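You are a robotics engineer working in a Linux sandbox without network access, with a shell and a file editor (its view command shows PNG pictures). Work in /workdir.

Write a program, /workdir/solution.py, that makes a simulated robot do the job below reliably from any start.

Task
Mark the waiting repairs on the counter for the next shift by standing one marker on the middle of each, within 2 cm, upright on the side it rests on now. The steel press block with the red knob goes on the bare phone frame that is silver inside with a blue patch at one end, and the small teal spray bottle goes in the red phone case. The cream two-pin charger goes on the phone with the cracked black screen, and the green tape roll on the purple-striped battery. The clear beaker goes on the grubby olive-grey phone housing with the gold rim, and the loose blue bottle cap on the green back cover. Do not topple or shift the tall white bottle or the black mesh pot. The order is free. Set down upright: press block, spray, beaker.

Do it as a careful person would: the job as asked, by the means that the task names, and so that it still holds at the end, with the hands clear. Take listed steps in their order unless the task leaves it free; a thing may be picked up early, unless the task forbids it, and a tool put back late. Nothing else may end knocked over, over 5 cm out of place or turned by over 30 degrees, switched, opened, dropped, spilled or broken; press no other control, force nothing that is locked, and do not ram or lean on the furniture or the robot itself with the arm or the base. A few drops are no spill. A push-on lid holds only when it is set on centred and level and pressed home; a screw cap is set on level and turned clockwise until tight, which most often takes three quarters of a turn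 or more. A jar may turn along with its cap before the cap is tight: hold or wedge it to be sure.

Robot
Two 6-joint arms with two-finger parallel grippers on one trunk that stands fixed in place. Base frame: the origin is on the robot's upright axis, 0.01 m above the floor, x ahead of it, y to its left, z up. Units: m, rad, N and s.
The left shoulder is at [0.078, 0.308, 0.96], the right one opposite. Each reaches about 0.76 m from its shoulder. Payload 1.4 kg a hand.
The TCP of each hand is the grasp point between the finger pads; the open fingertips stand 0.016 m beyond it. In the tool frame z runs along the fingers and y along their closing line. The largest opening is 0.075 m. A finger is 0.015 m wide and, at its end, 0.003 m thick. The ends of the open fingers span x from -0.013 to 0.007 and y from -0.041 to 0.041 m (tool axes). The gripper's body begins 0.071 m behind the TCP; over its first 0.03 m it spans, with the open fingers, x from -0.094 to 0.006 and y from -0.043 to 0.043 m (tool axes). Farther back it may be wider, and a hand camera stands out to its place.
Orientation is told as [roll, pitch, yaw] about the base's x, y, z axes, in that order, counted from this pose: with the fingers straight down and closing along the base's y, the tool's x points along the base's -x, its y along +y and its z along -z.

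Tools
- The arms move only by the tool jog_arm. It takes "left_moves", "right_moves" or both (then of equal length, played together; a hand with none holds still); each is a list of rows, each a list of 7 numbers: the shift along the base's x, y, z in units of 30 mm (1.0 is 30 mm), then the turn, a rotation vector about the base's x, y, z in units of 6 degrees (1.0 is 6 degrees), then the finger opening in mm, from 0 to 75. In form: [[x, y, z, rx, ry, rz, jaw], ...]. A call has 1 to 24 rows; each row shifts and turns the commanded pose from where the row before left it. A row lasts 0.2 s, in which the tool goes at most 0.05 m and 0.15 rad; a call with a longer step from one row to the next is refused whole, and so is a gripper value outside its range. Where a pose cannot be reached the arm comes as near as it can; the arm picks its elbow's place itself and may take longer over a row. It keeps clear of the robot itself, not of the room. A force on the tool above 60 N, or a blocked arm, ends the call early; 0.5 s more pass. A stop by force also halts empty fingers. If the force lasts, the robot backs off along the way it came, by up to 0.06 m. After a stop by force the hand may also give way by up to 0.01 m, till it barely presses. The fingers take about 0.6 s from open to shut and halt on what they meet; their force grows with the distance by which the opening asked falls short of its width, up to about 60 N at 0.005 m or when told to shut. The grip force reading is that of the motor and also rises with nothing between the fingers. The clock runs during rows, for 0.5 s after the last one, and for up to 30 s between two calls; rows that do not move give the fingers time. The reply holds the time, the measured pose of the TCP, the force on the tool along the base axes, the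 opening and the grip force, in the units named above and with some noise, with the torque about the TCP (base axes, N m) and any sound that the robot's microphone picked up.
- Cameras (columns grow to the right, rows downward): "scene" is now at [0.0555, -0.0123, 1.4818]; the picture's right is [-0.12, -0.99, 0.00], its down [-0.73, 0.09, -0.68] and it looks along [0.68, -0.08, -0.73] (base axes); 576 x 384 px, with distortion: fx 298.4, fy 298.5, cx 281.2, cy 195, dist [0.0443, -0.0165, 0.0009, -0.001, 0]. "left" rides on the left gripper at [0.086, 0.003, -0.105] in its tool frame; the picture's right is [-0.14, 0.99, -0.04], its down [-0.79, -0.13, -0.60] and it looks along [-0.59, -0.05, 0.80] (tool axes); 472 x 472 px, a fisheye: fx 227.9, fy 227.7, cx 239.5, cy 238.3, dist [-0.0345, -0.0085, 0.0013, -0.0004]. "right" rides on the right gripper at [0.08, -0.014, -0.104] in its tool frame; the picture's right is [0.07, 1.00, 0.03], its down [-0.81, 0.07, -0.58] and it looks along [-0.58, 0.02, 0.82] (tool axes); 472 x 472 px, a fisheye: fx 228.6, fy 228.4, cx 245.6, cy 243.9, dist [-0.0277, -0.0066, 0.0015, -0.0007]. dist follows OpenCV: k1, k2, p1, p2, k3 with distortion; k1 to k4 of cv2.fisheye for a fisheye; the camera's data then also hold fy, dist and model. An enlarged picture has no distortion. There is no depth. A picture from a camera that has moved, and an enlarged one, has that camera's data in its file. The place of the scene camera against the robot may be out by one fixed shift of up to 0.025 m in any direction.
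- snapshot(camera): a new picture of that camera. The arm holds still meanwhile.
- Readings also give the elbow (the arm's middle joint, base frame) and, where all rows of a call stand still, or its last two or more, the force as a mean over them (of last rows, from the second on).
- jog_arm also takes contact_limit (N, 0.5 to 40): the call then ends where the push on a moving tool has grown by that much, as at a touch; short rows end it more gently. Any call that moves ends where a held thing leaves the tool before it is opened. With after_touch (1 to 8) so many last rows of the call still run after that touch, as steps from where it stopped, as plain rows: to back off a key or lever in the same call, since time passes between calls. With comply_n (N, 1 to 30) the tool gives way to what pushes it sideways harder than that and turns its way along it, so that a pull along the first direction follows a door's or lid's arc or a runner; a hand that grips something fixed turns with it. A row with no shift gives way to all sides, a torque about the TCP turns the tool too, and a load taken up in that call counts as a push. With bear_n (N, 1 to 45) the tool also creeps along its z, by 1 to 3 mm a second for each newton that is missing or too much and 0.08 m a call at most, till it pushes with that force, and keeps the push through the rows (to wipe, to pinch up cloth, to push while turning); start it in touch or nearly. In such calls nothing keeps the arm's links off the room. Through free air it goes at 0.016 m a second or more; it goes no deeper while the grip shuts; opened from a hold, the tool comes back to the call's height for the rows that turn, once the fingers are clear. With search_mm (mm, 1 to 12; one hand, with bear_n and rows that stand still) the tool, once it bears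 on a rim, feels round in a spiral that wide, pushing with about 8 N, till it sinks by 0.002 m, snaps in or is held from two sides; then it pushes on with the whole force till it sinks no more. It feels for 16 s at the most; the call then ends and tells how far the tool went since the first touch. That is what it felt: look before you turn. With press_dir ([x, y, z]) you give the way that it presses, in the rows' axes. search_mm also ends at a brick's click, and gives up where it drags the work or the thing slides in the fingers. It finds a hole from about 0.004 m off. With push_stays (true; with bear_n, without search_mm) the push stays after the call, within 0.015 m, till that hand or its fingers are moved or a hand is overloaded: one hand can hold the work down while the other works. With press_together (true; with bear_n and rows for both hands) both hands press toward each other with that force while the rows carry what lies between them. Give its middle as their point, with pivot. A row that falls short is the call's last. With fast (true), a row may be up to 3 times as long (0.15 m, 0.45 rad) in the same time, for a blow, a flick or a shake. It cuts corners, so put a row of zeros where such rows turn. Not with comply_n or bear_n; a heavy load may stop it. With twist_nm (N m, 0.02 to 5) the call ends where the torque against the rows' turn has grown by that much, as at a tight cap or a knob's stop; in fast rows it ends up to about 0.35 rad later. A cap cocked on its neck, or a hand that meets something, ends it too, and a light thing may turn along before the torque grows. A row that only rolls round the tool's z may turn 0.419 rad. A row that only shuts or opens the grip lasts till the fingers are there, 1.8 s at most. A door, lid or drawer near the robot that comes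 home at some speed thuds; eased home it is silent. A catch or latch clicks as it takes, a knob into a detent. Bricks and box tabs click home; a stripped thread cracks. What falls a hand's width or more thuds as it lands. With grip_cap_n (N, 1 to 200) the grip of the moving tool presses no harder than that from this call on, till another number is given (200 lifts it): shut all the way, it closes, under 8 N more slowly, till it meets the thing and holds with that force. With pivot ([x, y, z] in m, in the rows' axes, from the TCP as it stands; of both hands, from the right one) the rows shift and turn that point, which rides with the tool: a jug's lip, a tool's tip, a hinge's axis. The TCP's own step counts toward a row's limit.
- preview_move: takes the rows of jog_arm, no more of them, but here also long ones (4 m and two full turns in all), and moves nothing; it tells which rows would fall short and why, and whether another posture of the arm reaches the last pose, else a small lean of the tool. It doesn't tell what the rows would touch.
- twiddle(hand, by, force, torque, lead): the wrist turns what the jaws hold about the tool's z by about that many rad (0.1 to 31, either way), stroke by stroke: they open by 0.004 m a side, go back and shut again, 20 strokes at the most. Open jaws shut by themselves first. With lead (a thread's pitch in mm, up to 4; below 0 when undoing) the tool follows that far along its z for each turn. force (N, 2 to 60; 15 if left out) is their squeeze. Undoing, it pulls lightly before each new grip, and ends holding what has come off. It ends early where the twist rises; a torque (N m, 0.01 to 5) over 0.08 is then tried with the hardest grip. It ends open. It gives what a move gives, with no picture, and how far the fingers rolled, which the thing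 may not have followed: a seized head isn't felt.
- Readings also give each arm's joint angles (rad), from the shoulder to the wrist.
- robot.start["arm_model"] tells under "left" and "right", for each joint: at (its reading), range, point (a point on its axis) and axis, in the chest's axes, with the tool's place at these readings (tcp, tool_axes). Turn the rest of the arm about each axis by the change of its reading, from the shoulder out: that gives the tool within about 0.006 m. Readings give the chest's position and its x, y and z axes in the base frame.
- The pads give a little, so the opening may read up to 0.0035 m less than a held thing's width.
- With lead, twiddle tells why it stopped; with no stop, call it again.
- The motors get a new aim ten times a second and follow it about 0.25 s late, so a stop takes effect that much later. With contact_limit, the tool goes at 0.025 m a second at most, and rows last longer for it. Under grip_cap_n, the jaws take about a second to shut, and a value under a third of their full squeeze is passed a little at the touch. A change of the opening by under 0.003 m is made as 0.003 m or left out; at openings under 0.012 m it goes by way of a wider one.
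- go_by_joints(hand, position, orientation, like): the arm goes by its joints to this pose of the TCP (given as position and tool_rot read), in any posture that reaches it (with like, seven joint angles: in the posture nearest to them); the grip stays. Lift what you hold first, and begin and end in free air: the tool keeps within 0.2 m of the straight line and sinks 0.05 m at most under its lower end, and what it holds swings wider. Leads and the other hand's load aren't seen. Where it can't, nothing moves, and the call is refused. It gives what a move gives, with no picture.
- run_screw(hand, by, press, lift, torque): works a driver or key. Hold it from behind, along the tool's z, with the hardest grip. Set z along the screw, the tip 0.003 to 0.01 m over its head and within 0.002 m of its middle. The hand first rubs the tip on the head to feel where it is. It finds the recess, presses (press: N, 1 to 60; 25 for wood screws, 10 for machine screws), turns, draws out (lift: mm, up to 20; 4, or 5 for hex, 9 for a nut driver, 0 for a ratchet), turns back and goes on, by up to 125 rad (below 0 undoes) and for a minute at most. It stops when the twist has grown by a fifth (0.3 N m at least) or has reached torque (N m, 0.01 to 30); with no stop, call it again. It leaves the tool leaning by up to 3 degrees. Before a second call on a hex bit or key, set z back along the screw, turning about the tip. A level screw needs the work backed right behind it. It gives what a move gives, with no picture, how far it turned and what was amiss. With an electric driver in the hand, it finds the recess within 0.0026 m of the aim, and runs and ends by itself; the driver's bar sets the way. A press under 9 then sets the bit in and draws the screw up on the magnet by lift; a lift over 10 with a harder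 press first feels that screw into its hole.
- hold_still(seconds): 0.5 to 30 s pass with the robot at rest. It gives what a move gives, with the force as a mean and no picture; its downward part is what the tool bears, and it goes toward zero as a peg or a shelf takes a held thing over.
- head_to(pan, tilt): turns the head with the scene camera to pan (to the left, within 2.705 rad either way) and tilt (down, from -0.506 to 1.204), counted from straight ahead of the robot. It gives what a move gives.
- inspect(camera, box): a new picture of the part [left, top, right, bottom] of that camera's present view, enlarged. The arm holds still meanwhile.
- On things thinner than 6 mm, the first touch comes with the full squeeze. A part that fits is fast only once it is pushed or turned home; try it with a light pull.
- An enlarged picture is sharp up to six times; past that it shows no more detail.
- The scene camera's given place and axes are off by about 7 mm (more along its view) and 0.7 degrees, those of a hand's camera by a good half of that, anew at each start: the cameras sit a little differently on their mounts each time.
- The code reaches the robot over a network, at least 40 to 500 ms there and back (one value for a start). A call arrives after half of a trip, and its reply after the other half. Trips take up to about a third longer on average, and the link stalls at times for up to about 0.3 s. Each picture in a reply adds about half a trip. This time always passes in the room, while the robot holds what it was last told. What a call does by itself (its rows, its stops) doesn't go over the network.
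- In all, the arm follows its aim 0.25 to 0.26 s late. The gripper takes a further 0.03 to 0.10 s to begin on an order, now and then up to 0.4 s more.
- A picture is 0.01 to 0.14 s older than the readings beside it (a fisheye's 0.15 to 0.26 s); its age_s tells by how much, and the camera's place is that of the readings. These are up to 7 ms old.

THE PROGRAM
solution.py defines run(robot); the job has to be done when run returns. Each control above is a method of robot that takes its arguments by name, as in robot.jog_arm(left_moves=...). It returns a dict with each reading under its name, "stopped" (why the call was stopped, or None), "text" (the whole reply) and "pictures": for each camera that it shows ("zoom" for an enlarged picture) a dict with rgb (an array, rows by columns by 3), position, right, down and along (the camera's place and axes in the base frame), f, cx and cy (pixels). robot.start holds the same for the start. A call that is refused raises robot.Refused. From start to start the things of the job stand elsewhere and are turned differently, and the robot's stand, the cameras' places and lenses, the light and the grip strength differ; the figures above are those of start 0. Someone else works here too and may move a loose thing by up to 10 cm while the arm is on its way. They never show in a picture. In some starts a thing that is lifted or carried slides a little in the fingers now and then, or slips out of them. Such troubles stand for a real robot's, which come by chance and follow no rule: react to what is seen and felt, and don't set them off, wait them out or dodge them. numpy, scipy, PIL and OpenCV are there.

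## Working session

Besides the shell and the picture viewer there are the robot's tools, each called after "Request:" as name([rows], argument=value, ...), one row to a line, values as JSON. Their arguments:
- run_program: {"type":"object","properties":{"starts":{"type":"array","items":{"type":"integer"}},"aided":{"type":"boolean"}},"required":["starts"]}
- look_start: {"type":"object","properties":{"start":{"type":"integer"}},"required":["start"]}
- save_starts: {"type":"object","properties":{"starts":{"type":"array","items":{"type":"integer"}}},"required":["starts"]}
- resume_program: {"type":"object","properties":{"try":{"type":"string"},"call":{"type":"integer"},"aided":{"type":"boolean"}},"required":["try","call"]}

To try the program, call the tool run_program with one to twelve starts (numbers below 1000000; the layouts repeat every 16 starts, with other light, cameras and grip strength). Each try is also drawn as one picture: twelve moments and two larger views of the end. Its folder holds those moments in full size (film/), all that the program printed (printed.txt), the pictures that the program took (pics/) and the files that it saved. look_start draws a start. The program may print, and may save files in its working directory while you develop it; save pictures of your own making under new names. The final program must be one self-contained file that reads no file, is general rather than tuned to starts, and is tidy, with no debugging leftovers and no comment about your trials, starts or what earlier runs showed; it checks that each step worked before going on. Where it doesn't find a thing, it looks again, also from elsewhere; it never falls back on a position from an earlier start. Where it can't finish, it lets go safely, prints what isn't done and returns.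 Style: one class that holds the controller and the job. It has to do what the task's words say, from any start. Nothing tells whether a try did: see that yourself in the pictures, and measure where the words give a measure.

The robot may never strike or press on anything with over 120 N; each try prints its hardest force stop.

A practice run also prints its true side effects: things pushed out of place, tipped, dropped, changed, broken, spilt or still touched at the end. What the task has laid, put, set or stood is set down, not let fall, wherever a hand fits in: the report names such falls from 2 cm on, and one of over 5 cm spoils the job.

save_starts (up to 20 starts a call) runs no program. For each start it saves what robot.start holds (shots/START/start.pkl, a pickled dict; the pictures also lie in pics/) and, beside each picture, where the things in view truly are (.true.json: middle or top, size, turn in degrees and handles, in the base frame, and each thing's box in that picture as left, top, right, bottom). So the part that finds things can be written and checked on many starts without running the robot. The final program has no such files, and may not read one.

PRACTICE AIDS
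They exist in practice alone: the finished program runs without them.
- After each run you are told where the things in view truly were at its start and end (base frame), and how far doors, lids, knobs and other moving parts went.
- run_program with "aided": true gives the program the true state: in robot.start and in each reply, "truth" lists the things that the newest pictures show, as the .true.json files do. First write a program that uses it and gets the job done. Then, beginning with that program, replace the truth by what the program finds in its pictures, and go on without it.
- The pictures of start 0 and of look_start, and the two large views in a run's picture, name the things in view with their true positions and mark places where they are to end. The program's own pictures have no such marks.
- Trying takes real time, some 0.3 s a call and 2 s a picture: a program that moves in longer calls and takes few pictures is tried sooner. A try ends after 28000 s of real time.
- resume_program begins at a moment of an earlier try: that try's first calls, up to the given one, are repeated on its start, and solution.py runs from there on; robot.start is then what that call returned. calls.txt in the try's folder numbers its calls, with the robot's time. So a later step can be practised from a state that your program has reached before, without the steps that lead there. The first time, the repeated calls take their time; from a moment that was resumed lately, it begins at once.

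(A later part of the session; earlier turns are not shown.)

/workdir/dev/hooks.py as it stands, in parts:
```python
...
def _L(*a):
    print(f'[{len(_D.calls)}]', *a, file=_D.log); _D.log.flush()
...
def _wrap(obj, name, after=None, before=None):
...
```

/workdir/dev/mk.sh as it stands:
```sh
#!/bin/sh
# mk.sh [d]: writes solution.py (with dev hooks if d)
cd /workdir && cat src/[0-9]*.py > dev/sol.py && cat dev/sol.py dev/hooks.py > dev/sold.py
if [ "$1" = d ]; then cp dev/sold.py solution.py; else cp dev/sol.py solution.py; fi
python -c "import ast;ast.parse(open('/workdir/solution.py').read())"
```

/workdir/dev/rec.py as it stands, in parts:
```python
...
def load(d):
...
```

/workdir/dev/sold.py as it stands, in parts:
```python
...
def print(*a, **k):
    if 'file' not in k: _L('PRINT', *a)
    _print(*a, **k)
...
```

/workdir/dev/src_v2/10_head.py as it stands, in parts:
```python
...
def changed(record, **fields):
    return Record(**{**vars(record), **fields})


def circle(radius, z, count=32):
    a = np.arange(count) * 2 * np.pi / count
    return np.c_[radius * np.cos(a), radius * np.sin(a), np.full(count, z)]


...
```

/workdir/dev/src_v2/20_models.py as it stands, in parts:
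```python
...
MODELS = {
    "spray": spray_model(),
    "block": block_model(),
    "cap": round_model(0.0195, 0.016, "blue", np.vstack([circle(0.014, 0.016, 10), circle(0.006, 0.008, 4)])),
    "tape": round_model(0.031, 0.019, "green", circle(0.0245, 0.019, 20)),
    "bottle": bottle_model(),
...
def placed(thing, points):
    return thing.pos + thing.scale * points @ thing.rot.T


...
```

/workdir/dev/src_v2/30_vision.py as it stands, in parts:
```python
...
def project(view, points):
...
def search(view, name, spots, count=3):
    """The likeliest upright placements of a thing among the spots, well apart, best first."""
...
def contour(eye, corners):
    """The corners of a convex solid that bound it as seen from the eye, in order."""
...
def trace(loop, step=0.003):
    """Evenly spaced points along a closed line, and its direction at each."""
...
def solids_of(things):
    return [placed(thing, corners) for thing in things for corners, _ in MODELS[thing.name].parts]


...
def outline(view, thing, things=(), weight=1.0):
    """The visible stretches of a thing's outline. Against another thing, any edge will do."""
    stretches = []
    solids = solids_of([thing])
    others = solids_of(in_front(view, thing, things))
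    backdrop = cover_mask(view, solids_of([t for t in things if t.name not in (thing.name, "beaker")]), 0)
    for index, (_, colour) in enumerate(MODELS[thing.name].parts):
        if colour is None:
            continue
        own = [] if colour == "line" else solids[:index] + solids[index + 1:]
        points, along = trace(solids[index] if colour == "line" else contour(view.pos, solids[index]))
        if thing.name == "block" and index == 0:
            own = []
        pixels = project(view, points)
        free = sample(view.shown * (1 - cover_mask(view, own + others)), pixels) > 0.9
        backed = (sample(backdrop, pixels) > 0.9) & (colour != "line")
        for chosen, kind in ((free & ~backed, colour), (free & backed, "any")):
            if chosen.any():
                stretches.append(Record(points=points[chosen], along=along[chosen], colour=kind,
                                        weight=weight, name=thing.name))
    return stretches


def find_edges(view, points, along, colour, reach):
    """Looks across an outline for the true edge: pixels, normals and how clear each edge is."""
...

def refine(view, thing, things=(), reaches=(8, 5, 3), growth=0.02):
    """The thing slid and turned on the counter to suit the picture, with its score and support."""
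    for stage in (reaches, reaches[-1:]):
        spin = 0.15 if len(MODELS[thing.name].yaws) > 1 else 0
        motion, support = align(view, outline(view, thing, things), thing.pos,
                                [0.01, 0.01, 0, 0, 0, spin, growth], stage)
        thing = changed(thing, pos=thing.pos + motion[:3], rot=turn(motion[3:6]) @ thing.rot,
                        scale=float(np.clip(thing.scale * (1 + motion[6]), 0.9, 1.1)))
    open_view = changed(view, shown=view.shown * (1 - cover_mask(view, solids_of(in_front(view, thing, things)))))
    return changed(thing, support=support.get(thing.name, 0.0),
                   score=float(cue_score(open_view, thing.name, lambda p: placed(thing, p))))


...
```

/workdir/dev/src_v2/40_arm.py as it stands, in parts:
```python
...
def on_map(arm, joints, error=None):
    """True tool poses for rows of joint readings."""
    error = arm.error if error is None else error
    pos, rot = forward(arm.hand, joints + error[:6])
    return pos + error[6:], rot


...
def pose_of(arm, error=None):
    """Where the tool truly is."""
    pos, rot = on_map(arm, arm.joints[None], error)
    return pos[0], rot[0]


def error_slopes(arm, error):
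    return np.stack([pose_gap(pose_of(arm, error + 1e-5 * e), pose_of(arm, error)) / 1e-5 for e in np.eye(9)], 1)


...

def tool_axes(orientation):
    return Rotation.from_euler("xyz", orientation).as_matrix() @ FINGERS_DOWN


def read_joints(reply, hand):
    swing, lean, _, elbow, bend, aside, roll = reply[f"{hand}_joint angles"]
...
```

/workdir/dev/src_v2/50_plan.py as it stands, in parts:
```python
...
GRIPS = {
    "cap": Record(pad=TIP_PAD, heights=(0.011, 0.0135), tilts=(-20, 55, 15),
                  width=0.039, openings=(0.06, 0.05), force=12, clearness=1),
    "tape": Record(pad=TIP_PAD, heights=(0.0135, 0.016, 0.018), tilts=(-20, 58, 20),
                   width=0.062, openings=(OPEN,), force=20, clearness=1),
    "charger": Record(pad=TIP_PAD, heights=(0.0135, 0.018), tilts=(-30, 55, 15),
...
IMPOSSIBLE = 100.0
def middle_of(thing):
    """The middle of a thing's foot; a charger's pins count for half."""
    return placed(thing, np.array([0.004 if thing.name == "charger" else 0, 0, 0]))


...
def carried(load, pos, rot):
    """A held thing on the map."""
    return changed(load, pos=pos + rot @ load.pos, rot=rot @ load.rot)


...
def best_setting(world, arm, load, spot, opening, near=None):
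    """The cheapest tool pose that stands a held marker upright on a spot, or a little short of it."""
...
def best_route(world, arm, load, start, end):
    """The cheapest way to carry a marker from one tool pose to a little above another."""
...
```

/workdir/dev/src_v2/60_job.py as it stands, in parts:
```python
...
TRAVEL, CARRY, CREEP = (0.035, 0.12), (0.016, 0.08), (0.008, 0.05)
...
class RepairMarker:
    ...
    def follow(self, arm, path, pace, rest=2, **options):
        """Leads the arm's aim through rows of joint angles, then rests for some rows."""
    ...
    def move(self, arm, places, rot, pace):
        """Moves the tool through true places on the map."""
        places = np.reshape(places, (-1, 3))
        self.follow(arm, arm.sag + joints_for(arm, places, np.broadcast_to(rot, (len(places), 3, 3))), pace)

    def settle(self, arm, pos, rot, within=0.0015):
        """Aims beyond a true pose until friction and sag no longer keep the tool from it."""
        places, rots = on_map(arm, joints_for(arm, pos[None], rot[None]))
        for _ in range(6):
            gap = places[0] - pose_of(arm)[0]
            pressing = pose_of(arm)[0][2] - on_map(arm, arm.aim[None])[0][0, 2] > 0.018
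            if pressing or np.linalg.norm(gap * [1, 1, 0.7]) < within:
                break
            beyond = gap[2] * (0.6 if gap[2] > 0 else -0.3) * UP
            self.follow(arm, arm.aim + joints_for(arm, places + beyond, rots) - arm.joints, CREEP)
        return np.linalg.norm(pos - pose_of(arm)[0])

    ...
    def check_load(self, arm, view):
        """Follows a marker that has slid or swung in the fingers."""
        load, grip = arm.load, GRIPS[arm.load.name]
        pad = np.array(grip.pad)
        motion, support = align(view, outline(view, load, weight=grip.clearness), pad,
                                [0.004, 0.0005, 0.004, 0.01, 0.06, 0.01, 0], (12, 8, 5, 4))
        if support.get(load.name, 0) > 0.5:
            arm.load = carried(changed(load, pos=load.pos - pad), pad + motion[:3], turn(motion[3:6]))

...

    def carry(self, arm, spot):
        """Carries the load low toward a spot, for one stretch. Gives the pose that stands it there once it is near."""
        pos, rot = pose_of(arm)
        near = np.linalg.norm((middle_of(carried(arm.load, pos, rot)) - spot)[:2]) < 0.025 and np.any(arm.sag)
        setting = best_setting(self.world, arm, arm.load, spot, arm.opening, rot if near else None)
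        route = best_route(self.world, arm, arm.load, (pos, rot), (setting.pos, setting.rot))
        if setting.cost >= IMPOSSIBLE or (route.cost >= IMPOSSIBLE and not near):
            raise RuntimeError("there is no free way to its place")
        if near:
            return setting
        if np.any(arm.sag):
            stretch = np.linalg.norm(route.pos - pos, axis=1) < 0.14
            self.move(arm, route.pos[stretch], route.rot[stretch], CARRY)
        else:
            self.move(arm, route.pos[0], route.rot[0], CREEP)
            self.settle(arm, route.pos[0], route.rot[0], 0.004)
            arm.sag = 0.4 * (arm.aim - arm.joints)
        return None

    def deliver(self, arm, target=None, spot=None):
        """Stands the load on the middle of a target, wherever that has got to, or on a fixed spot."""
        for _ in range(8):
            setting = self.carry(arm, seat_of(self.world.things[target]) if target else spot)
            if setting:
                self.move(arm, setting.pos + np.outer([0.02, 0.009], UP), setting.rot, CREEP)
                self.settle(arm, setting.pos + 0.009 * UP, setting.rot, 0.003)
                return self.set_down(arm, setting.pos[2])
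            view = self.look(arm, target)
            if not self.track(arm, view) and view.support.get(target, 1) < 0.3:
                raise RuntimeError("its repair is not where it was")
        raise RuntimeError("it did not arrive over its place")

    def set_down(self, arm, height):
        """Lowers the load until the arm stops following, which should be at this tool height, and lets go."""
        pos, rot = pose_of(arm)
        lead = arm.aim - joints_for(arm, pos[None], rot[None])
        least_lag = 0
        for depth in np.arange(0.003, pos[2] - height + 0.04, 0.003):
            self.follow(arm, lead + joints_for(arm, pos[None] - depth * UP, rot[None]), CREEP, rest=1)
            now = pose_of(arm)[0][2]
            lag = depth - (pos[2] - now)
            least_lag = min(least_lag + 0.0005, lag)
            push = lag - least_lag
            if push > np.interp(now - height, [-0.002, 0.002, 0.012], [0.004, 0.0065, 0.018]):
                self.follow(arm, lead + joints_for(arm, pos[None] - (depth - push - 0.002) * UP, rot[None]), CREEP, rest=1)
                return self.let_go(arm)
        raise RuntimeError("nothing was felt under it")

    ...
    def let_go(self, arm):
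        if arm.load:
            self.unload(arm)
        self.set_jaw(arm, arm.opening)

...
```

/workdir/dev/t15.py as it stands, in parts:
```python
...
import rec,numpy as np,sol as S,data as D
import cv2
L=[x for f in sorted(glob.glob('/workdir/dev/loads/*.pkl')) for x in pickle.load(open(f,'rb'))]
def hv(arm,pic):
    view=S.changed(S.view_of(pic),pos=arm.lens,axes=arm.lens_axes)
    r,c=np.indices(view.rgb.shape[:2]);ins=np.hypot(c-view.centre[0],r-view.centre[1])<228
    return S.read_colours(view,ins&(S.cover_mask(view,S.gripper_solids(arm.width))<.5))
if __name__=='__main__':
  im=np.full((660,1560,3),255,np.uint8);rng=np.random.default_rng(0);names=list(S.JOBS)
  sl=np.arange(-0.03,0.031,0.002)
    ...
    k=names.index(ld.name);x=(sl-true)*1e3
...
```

View /workdir/dev/v.png

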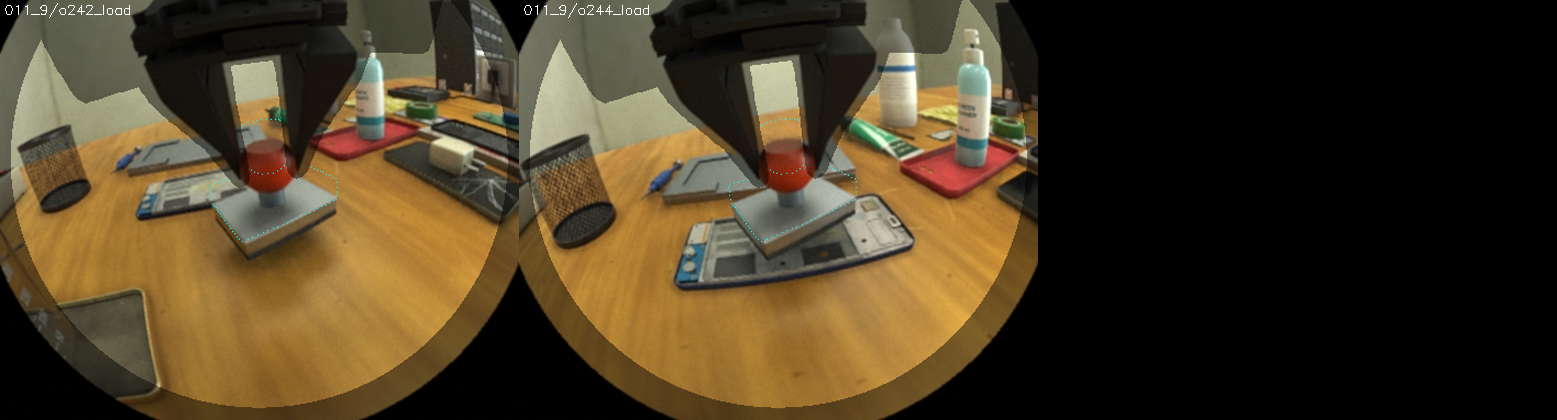

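```bash
cd /workdir && python - <<'E'
s=open('dev/t15.py').read()
s=s.replace("import matplotlib;matplotlib.use('Agg');import matplotlib.pyplot as P\n","import cv2\n")
s=s.replace("fig,ax=P.subplots(3,6,figsize=(19,9));","im=np.full((660,1560,3),255,np.uint8);rng=np.random.default_rng(0);")
s=s.replace("    ax[0,k].plot(x,cs);ax[1,k].plot(x,su);ax[2,k].plot(x,np.add(cs,su));ax[0,k].set_title(ld.name)\n",
"""    col=rng.integers(0,200,3).tolist();cv2.putText(im,ld.name,(260*k+5,15),0,.5,0);cv2.line(im,(260*k+130,0),(260*k+130,660),(200,200,200))
    for j,y in enumerate((cs,su,np.add(cs,su)/2)): cv2.polylines(im,[np.c_[260*k+130+4*np.clip(x,-31,31),220*j+210-200*np.clip(y,0,1)].astype(np.int32)],False,col,1,cv2.LINE_AA)
""")
s=s.replace("P.tight_layout();P.savefig('/workdir/dev/v.png',dpi=80)","cv2.imwrite('/workdir/dev/v.png',im)")
open('dev/t15.py','w').write(s)
E
python dev/t15.py
```

```text
(no output)
```

View /workdir/dev/v.png

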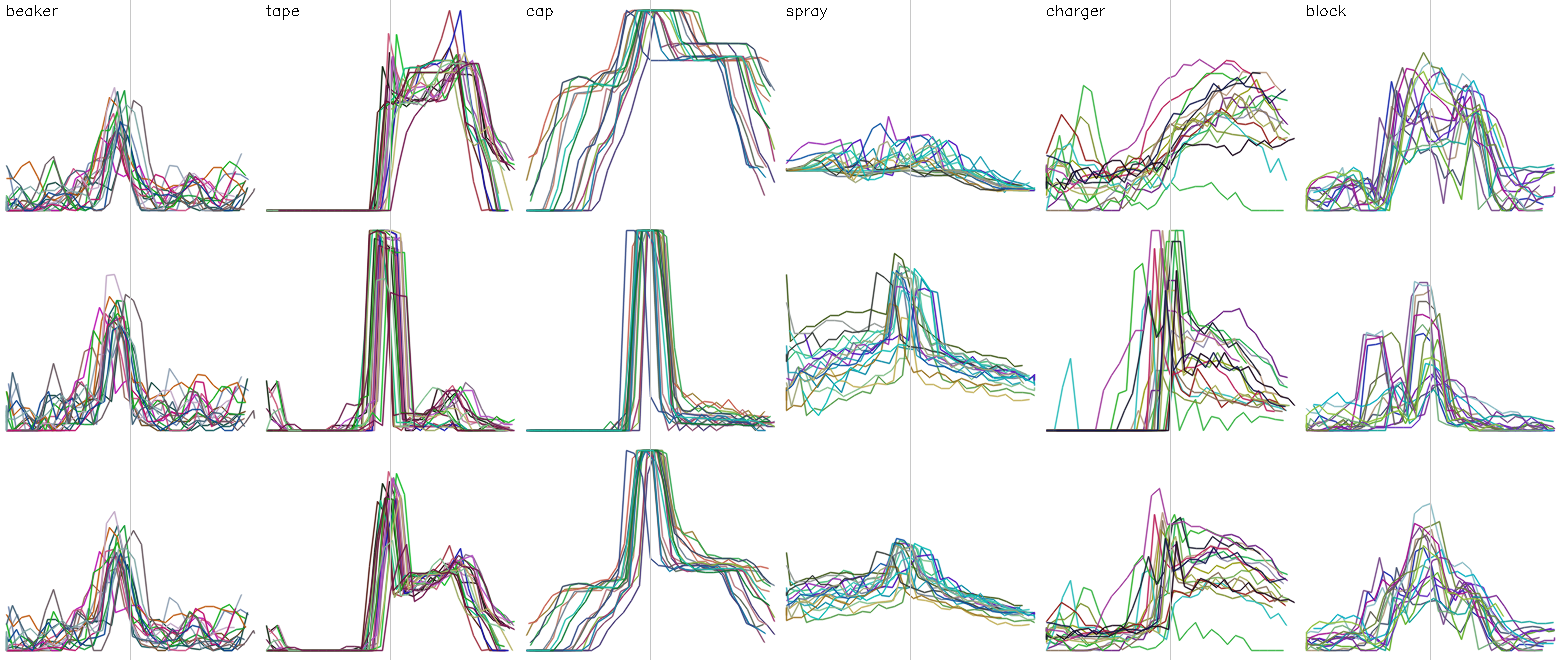

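```bash
cd /workdir && cat > dev/t16.py <<'E'
from t15 import *
tiles=[]
for nm in sys.argv[1:]:
  for d,n,arm,pic,level,foot,tilt in [x for x in L if x[2].load.name==nm][1::2][:7]:
    view=hv(arm,pic);p,R=S.pose_of(arm);ld=arm.load;true=S.carried(ld,p,R).pos[2]-level-foot
    l=S.changed(ld,pos=ld.pos-(true if abs(true)>.005 else 0)*R[2])
    c=S.project(view,np.array([0,0,.012])).astype(int);x0,y0=c[0]-75,c[1]-80
    im=cv2.resize(view.rgb[y0:y0+150,x0:x0+150],None,fx=1.5,fy=1.5,interpolation=cv2.INTER_CUBIC)
    for s in S.outline(view,l):
        for u,v in S.project(view,s.points): cv2.circle(im,(int(1.5*(u-x0)+.75),int(1.5*(v-y0)+.75)),1,(0,255,255),-1)
    tiles.append(im[::-1,::-1])
while len(tiles)%7: tiles.append(0*tiles[0])
cv2.imwrite('/workdir/dev/v.png',np.vstack([np.hstack(tiles[i:i+7]) for i in range(0,len(tiles),7)])[...,::-1])
E
cd dev && python t16.py block charger tape
```

```text
(no output)
```

View /workdir/dev/v.png

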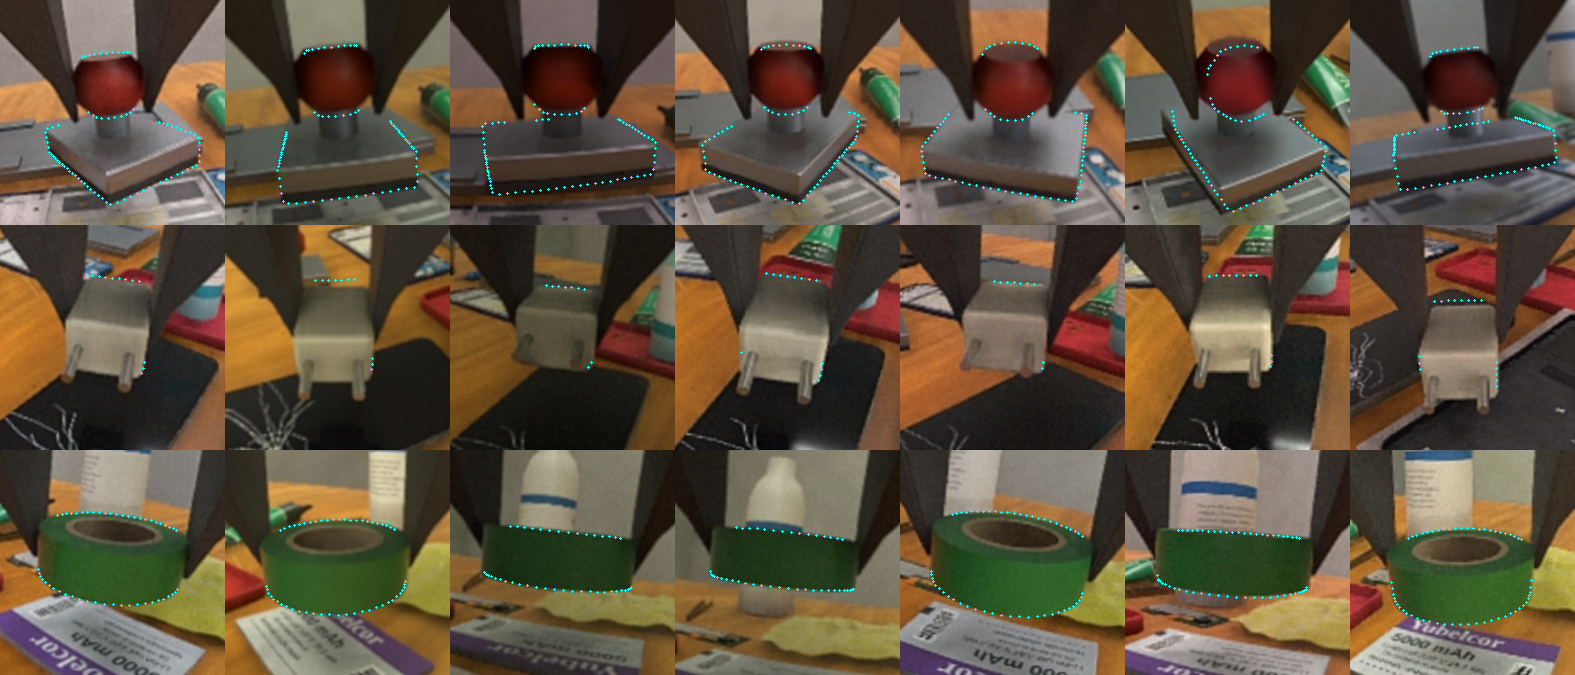

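```bash
cd /workdir && python - <<'E'
s=open('src/30_vision.py').read()
old='''        own = [] if colour == "line" else solids[:index] + solids[index + 1:]
        points, along = trace(solids[index] if colour == "line" else contour(view.pos, solids[index]))
        if thing.name == "block" and index == 0:
            own = []
'''
assert old in s
E
cat > dev/t17.py <<'E'
from t15 import *
def slid(view,load,down,slides):
    sc=[]
    for s in slides:
        l=S.changed(load,pos=load.pos+s*down)
        st=[S.changed(x,colour='any') if x.colour in('cool','pale') else x for x in S.outline(view,l)]
        tot=0;n=0
        for x in st:
            e=S.find_edges(view,x.points,x.along,x.colour,3)
            tot+=e[2].sum()*(1 if x.colour=='any' else W);n+=len(x.points)*(1 if x.colour=='any' else W)
        sc.append(tot/(n+5))
    return np.array(sc)
W=3
if __name__=='__main__':
  im=np.full((440,1560,3),255,np.uint8);rng=np.random.default_rng(0);names=list(S.JOBS)
  sl=np.arange(-0.03,0.031,0.0015)
  for d,n,arm,pic,level,foot,tilt in L:
    view=hv(arm,pic);p,R=S.pose_of(arm);ld=arm.load;true=S.carried(ld,p,R).pos[2]-level-foot
    a=slid(view,ld,-R[2],sl)
    parts=S.MODELS['charger'].parts;S.MODELS['charger'].parts=parts[:1]
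    b=np.convolve(slid(view,ld,-R[2],sl),[.25,.5,.25],'same');S.MODELS['charger'].parts=parts
    k=names.index(ld.name);x=(sl-true)*1e3
    col=rng.integers(0,200,3).tolist();cv2.putText(im,ld.name,(260*k+5,15),0,.5,0);cv2.line(im,(260*k+130,0),(260*k+130,660),(200,200,200))
    for j,y in enumerate((a,b)): cv2.polylines(im,[np.c_[260*k+130+4*np.clip(x,-31,31),220*j+210-200*np.clip(y,0,1)].astype(np.int32)],False,col,1,cv2.LINE_AA)
  cv2.imwrite('/workdir/dev/v.png',im)
E
cd dev; time python t17.py
```

```text
real	0m23.278s
user	0m23.448s
sys	0m0.198s
```

View /workdir/dev/v.png

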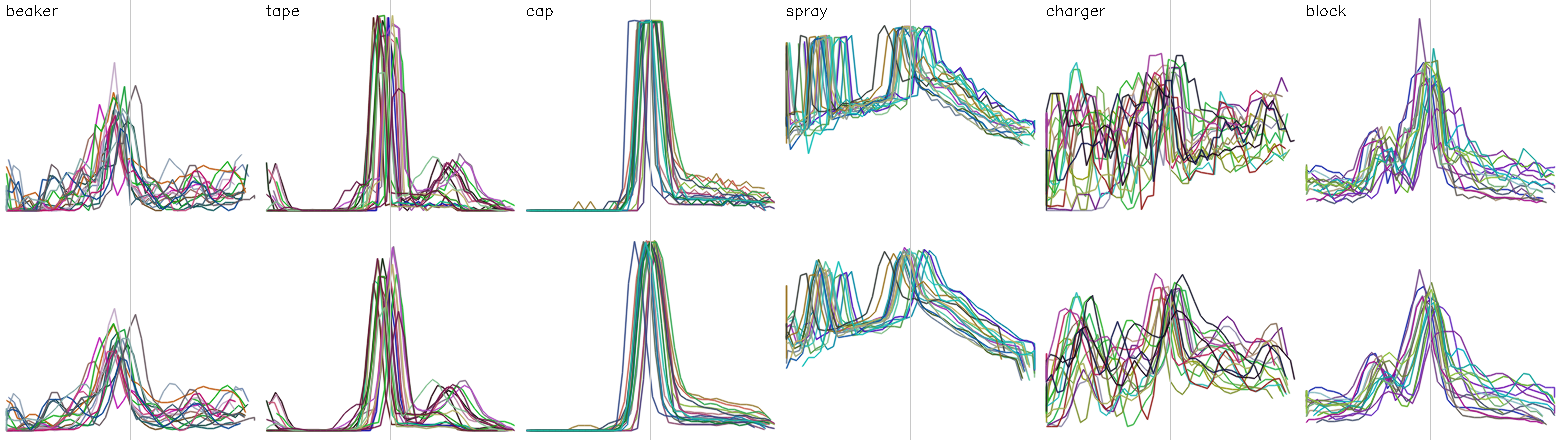

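```bash
cd /workdir && cat > dev/ed.py <<'E'
def rep(f,*pairs):
    f='/workdir/src/'+f;s=open(f).read()
    for old,new in zip(pairs[::2],pairs[1::2]):
        assert s.count(old)==1,(s.count(old),old)
        s=s.replace(old,new)
    open(f,'w').write(s)
def between(f,a,b,new):
    f='/workdir/src/'+f;s=open(f).read();assert s.count(a)==1,(s.count(a),a);i=s.index(a);j=s.index(b,i+1)
    open(f,'w').write(s[:i]+new+s[j:])
E
cd dev && python - <<'E'
from ed import *
rep('30_vision.py','''    for index, (_, colour) in enumerate(MODELS[thing.name].parts):
        if colour is None:
            continue
        own = [] if colour == "line" else solids[:index] + solids[index + 1:]
        points, along = trace(solids[index] if colour == "line" else contour(view.pos, solids[index]))
        if thing.name == "block" and index == 0:
            own = []
''','''    for solid, colour in parts:
        own = [] if colour == "red" else [other for other, _ in parts if other is not solid]
        points, along = trace(solid if colour == "line" else contour(view.pos, solid))
''','''    solids = solids_of([thing])
    others = solids_of(in_front''','''    parts = [(placed(thing, corners), colour) for corners, colour in MODELS[thing.name].parts if colour]
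    others = solids_of(in_front''',
'''def refine(view, thing,''','''def slide_of(view, load, down):
    """How far a held marker has slid down in the fingers, by where its outline meets the most edges."""
    slides = np.arange(-0.006, 0.036, 0.0015)
    met, length = np.zeros((2, len(slides)))
    for index, slide in enumerate(slides):
        for s in outline(view, changed(load, pos=load.pos + slide * down)):
            colour, weight = ("any", 1) if s.colour in ("cool", "pale") else (s.colour, 3)
            met[index] += weight * find_edges(view, s.points, s.along, colour, 3)[2].sum()
            length[index] += weight * len(s.points)
    best = slides[np.argmax(np.convolve(met / (length + 5), [0.25, 0.5, 0.25], "same") + 0.06 * (slides < 0.004))]
    return best if best > 0.004 else 0.0


def refine(view, thing,''')
rep('40_arm.py','''def error_slopes(arm''','''def pressing(arm):
    """Whether the arm's aim lies farther under the tool than friction explains."""
    places = on_map(arm, np.array([arm.joints, arm.aim - arm.sag]))[0]
    return places[0, 2] - places[1, 2] > 0.02


def error_slopes(arm''','''0.012])



def tool_axes''','''0.012])


def tool_axes''')
rep('60_job.py','''            pressing = pose_of(arm)[0][2] - on_map(arm, arm.aim[None])[0][0, 2] > 0.018
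            if pressing or''','''            if pressing(arm) or''',
'''        load, grip = arm.load, GRIPS[arm.load.name]
        pad = np.array(grip.pad)
''','''        grip, down = GRIPS[arm.load.name], -pose_of(arm)[1][2]
        load = arm.load = changed(arm.load, pos=arm.load.pos + slide_of(view, arm.load, down) * down)
        pad = np.array(grip.pad)
''','for _ in range(8):\n            setting','for _ in range(16):\n            setting')
between('60_job.py','    def carry(','    def deliver(','''    def carry(self, arm, spot):
        """Lifts the load or carries it one low stretch toward a spot. Over the spot, gives the pose that stands it there."""
        pos, rot = pose_of(arm)
        offset = middle_of(carried(arm.load, pos, rot)) - spot
        near = np.linalg.norm(offset[:2]) < 0.025
        setting = best_setting(self.world, arm, arm.load, spot, arm.opening, rot if near else None)
        route = best_route(self.world, arm, arm.load, (pos, rot), (setting.pos, setting.rot))
        if setting.cost >= IMPOSSIBLE or (route.cost >= IMPOSSIBLE and not near):
            raise RuntimeError("there is no free way to its place")
        if near and offset[2] > 0.008:
            return setting
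        if route.pos[0, 2] - pos[2] > 0.011:
            self.move(arm, route.pos[0], route.rot[0], CREEP)
            self.settle(arm, route.pos[0], route.rot[0], 0.005)
            arm.sag = 0.4 * (arm.aim - arm.joints)
        else:
            stretch = np.linalg.norm((route.pos - pos)[:, :2], axis=1) < 0.07
            self.move(arm, route.pos[stretch], route.rot[stretch], CARRY)
        return None

''')
between('60_job.py','            push = lag - least_lag','        raise RuntimeError("nothing was felt','''            if pressing(arm) or lag - least_lag > np.interp(now - height, [-0.002, 0.002, 0.012], [0.004, 0.0065, 0.018]):
                self.follow(arm, arm.joints, CREEP, rest=1)
                return self.let_go(arm)
''')
E
cd .. && sh dev/mk.sh d && cat > dev/t18.py <<'E'
from t15 import *
import collections,time
res=collections.defaultdict(list);t=time.time()
for d,n,arm,pic,level,foot,tilt in L:
    view=hv(arm,pic);p,R=S.pose_of(arm);ld=arm.load;true=S.carried(ld,p,R).pos[2]-level-foot
    for s in (0,.008,.014,.024):
        if s and true>.008: continue
        res[ld.name,s].append(round(1e3*(S.slide_of(view,S.changed(ld,pos=ld.pos+s*R[2]),-R[2])-s-true)))
for k in sorted(res): print(k,*res[k])
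print((time.time()-t)/len(L)/4)
E
cd dev && python t18.py
```

```text
('beaker', 0) 0 -1 -1 -3 -1 -8 -2 -1 -1 -4 -1 -4 -4 -2 -1 3 -2
('beaker', 0.008) -2 -1 -5 -4 -9 -8 -4 -2 -5 -5 -3 -4 -4 -1 -3 1
('beaker', 0.014) -2 -1 -5 -4 -9 -8 -4 -2 -5 -5 -3 -4 -4 -1 -3 1
('beaker', 0.024) -2 -1 -4 -3 -4 -8 -4 -1 -4 -4 -4 -4 -4 -2 -3 1
('block', 0) -2 0 -2 2 -3 2 -1 3 -2 1 -2 5 -2 1 0 0
('block', 0.008) -2 0 -1 1 -3 1 -1 1 -2 0 -2 4 -1 0
('block', 0.014) -2 0 -1 1 -3 1 -1 1 -2 0 -2 4 -1 0
('block', 0.024) -2 0 0 2 -3 2 -1 2 -2 1 -2 3 -2 1
('cap', 0) 0 1 -1 0 -1 1 -1 1 -2 1 0 0 -1 -4 0 -1
('cap', 0.008) 1 1 0 -1 0 1 -1 1 -2 1 1 0 -2 -4 -1 -2
('cap', 0.014) 1 1 0 -1 0 1 -1 1 -2 1 1 0 -2 -4 -1 -2
('cap', 0.024) 1 1 0 0 -1 1 -1 1 -2 1 2 0 -1 -4 0 -1
('charger', 0) 0 -2 -2 -1 -2 -4 -1 -2 -1 -1 -2 -4 1 3 -4 -1 2 -1
('charger', 0.008) 1 -1 2 3 -1 -3 2 -1 0 0 -1 -3 3 0 3 0
('charger', 0.014) 1 -1 2 3 -1 -3 2 -1 0 0 -1 -3 3 0 3 0
('charger', 0.024) 1 -2 3 4 -26 -3 2 0 -25 0 -2 -2 2 1 2 0
('spray', 0) -1 5 0 3 -2 2 -1 4 -2 -1 -2 0 0 -7 -6 -1 3 -2
('spray', 0.008) -1 4 -1 3 -3 3 0 3 -2 0 -3 1 -1 -5 -7 -2 3 -2
('spray', 0.014) -1 4 -1 3 -3 3 0 3 -2 0 -3 1 -1 -5 -7 -2 3 -2
('spray', 0.024) -1 5 0 3 -2 2 -1 4 -26 -1 -26 0 0 -4 -6 -1 -21 -2
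('tape', 0) 0 0 -2 1 -1 -1 -1 0 0 2 -2 -3 -1 1 -1 1 -3 -1 2
('tape', 0.008) -1 0 -2 0 -3 -1 -2 1 -1 1 -3 -3 -1 2 -2 0 -4 -2 3
('tape', 0.014) -1 0 -2 0 -3 -1 -2 1 -1 1 -3 -3 -1 2 -2 0 -4 -2 3
('tape', 0.024) 0 0 -2 1 -4 -1 -3 0 0 2 -4 -3 -2 1 -3 1 -3 -1 2
0.0558251658311257
```

```bash
cd /workdir/dev && python - <<'E'
from ed import *
rep('60_job.py','''            self.settle(arm, route.pos[0], route.rot[0], 0.005)
            arm.sag = 0.4 * (arm.aim - arm.joints)
''','''            arm.sag = 0.4 * (arm.aim - arm.joints)
            self.settle(arm, route.pos[0], route.rot[0], 0.005)
''')
E
cd .. && sh dev/mk.sh d && cat > dev/sum.py <<'E'
import re,glob,sys,numpy as np
for f in sorted(x for a in sys.argv[1:] for x in glob.glob(f'/workdir/runs/{a}*/log.txt')):
    L=open(f).read().split('\n');print('==',f.split('/')[3],[l for l in L if ' miss ' in l][-1].split('miss')[1],'picks',sum('PICK' in l for l in L))
    nm='';low={};tf=[]
    for l in L:
        m=re.match(r'\[(\d+)\] PICK (\w+)',l)
        if m: nm=m[2]+m[1]
        if re.search('PRINT|STOPPED|TEXT|REFUSED|Error|SLIDE',l) and 'All six' not in l: print('   ',nm,l[:230])
        m=re.search(r'lag\[(.*?)\]',l)
        if m: low[nm]=min(low.get(nm,0),float(m[1].split()[2]))
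        m=re.match(r'\[(\d+)\].* foot(\S+) tilt(\S+) TRUE foot (\S+) tilt (\S+)',l)
        if m and (abs(float(m[2])-float(m[4]))>7 or float(m[4])<12 or float(m[5])>7): print('   ',nm,f'[{m[1]}] foot {m[2]}/{m[4]} tilt {m[3]}/{m[5]}')
    x={k:v for k,v in low.items() if v<-19}
    if x: print('    pressed',x)
E
cat >> dev/hooks.py <<'E'
_wrap(_G, 'slide_of', lambda r, *a, **k: r and _L('  SLIDE', round(r * 1e3, 1)))
E
sh dev/mk.sh d; python dev/sum.py 011
```

```text
== 011_start1  bea5 tap3 cap3 spr0 cha6 blo1 TRUE bea7 tap3 cap3 spr0 cha8 blo1 picks 6
    charger196 [214] foot 35.4/26 tilt 0.3/1
    charger196 [218] foot 38.6/26 tilt 0.8/1
== 011_start9  bea8 tap2 cap1 spr2 cha3 blo3 TRUE bea9 tap2 cap1 spr2 cha2 blo1 picks 6
    beaker15 [37] foot 26.0/3 tilt 0.1/0
    block221 [242] foot 30.7/19 tilt 0.9/1
    block221 [244] foot 31.5/20 tilt 0.3/2
    pressed {'beaker15': -47.7, 'block221': -42.5}
```

Request:
run_program(starts=[4,9], aided=true)

```text
start 4: the program ran to its end; ended at 492 s after 328 calls; force stops 0; side effects: none; picture: runs/012_start4/film.png
truly, at the start (base frame, m): display press block middle [0.573, 0.249, 0.825], turned -67.0 degrees; blue phone frame middle [0.707, 0.247, 0.803], turned 3.0 degrees; water bottle cap middle [0.578, -0.16, 0.808], turned -49.0 degrees; phone back cover middle [0.595, -0.26, 0.803], turned -91.0 degrees; insulating tape middle [0.744, -0.22, 0.809], turned 28.0 degrees; purple-striped phone battery middle [0.738, -0.097, 0.802], turned 6.0 degrees; phone charger middle [0.516, -0.165, 0.812], turned -79.0 degrees; cracked phone middle [0.562, 0.053, 0.804], turned -76.0 degrees; screen cleaner spray middle [0.492, 0.114, 0.861], turned -9.0 degrees; phone case middle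 [0.708, 0.044, 0.805], turned 5.0 degrees; lab beaker middle [0.493, 0.208, 0.847], turned 86.0 degrees; old phone housing middle [0.489, 0.382, 0.803], turned 43.0 degrees; distilled water bottle middle [0.942, 0.006, 0.887], turned -138.0 degrees; pen pot middle [0.753, 0.481, 0.85], turned -67.0 degrees; square brass spacer middle [0.131, 0.68, 0.802], turned -5.0 degrees; spray button middle [0.492, 0.114, 0.935], slid to -0.0 (shut 0.0, open 0.005)
truly, at the end (base frame, m): display press block middle [0.712, 0.247, 0.828], turned -83.0 degrees; blue phone frame middle [0.708, 0.246, 0.803], turned 3.0 degrees; water bottle cap middle [0.598, -0.26, 0.814], turned -55.0 degrees; phone back cover middle [0.595, -0.26, 0.803], turned -91.0 degrees; insulating tape middle [0.742, -0.096, 0.814], turned 54.0 degrees; purple-striped phone battery middle [0.738, -0.097, 0.802], turned 6.0 degrees; phone charger middle [0.562, 0.053, 0.82], turned -145.0 degrees; cracked phone middle [0.562, 0.053, 0.804], turned -76.0 degrees; screen cleaner spray middle [0.712, 0.045, 0.862], turned -8.0 degrees; phone case middle [0.708, 0.044, 0.804], turned 5.0 degrees; lab beaker middle [0.49, 0.378, 0.85], turned 77.0 degrees; old phone housing middle [0.489, 0.382, 0.803], turned 43.0 degrees; distilled water bottle middle [0.942, 0.006, 0.887], turned -138.0 degrees; pen pot middle [0.753, 0.481, 0.85], turned -67.0 degrees; crumpled clear wrapper middle [0.096, 0.723, 0.806], its own corners [[0.026, 0.763, 0.807], [0.079, 0.711, 0.825], [0.166, 0.685, 0.807], [0.115, 0.735, 0.827]], 80% lying open; display flex cable middle [0.201, 0.733, 0.8], turned -85.0 degrees
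truly, parts that move: spray button slides from 0 (shut) to 5 (open) mm: -0 at the start, -0 to -0 on the way, -0 at the end; drawer lock turns from 0 (shut) to 90 (open) degrees: -0 at the start, -0 to -0 on the way, -0 at the end; charger power button slides from 0 (shut) to 3 (open) mm: -0 at the start, -0 to -0 on the way, -0 at the end; pull-out work tray slides from 0 (shut) to 318 (open) mm: 0 at the start, 0 to 0 on the way, 0 at the end
All six markers stand on their repairs.

start 9: the program ran to its end; ended at 419 s after 279 calls; force stops 0; side effects: none; picture: runs/012_start9/film.png
truly, at the start (base frame, m): display press block middle [0.548, 0.124, 0.832], turned 96.0 degrees; blue phone frame middle [0.646, 0.147, 0.811], turned 169.0 degrees; water bottle cap middle [0.523, -0.268, 0.815], turned -50.0 degrees; phone back cover middle [0.532, -0.353, 0.81], turned -92.0 degrees; insulating tape middle [0.672, -0.34, 0.817], turned 164.0 degrees; purple-striped phone battery middle [0.679, -0.225, 0.809], turned 84.0 degrees; phone charger middle [0.436, -0.268, 0.819], turned -86.0 degrees; cracked phone middle [0.519, -0.058, 0.811], turned -95.0 degrees; screen cleaner spray middle [0.476, 0.05, 0.869], turned 17.0 degrees; phone case middle [0.66, -0.067, 0.812], turned 0.0 degrees; lab beaker middle [0.464, 0.14, 0.855], turned -73.0 degrees; old phone housing middle [0.475, 0.29, 0.811], turned 178.0 degrees; distilled water bottle middle [0.839, -0.11, 0.895], turned -130.0 degrees; pen pot middle [0.74, 0.352, 0.853], turned 28.0 degrees; camera module middle [0.478, -0.189, 0.822], turned -20.0 degrees; spray button middle [0.476, 0.05, 0.942], slid to -0.0 (shut 0.0, open 0.005)
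truly, at the end (base frame, m): display press block middle [0.658, 0.144, 0.838], turned 105.0 degrees; blue phone frame middle [0.655, 0.143, 0.811], turned 170.0 degrees; water bottle cap middle [0.532, -0.355, 0.821], turned -41.0 degrees; phone back cover middle [0.532, -0.353, 0.81], turned -92.0 degrees; insulating tape middle [0.683, -0.224, 0.821], turned 159.0 degrees; purple-striped phone battery middle [0.68, -0.225, 0.809], turned 84.0 degrees; phone charger middle [0.517, -0.059, 0.827], turned -168.0 degrees; cracked phone middle [0.519, -0.058, 0.811], turned -95.0 degrees; screen cleaner spray middle [0.661, -0.068, 0.87], turned -3.0 degrees; phone case middle [0.66, -0.067, 0.812], turned 0.0 degrees; lab beaker middle [0.482, 0.293, 0.858], turned -18.0 degrees; old phone housing middle [0.482, 0.289, 0.811], turned 178.0 degrees; distilled water bottle middle [0.839, -0.11, 0.895], turned -130.0 degrees; pen pot middle [0.74, 0.352, 0.853], turned 28.0 degrees; crumpled clear wrapper middle [0.105, 0.66, 0.814], its own corners [[0.041, 0.707, 0.815], [0.083, 0.641, 0.84], [0.171, 0.613, 0.814], [0.126, 0.669, 0.835]], 80% lying open; display flex cable middle [0.209, 0.66, 0.808], turned -90.0 degrees
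truly, parts that move: spray button slides from 0 (shut) to 5 (open) mm: -0 at the start, -0 to -0 on the way, -0 at the end; charger power button slides from 0 (shut) to 3 (open) mm: -0 at the start, -0 to -0 on the way, -0 at the end; drawer lock turns from 0 (shut) to 90 (open) degrees: -0 at the start, -0 to -0 on the way, -0 at the end; pull-out work tray slides from 0 (shut) to 318 (open) mm: 0 at the start, 0 to 0 on the way, 0 at the end
All six markers stand on their repairs.
```

```bash
cd /workdir; python dev/sum.py 012
```

```text
== 012_start4  bea4 tap4 cap3 spr3 cha4 blo2 TRUE bea4 tap4 cap3 spr4 cha0 blo4 picks 7
    beaker19 [39]   SLIDE 7.5
== 012_start9  bea4 tap5 cap1 spr1 cha2 blo3 TRUE bea4 tap3 cap2 spr1 cha2 blo3 picks 6
    beaker15 [37]   SLIDE 18.0
    beaker15 [37] foot 5.3/4 tilt 0.9/1
```

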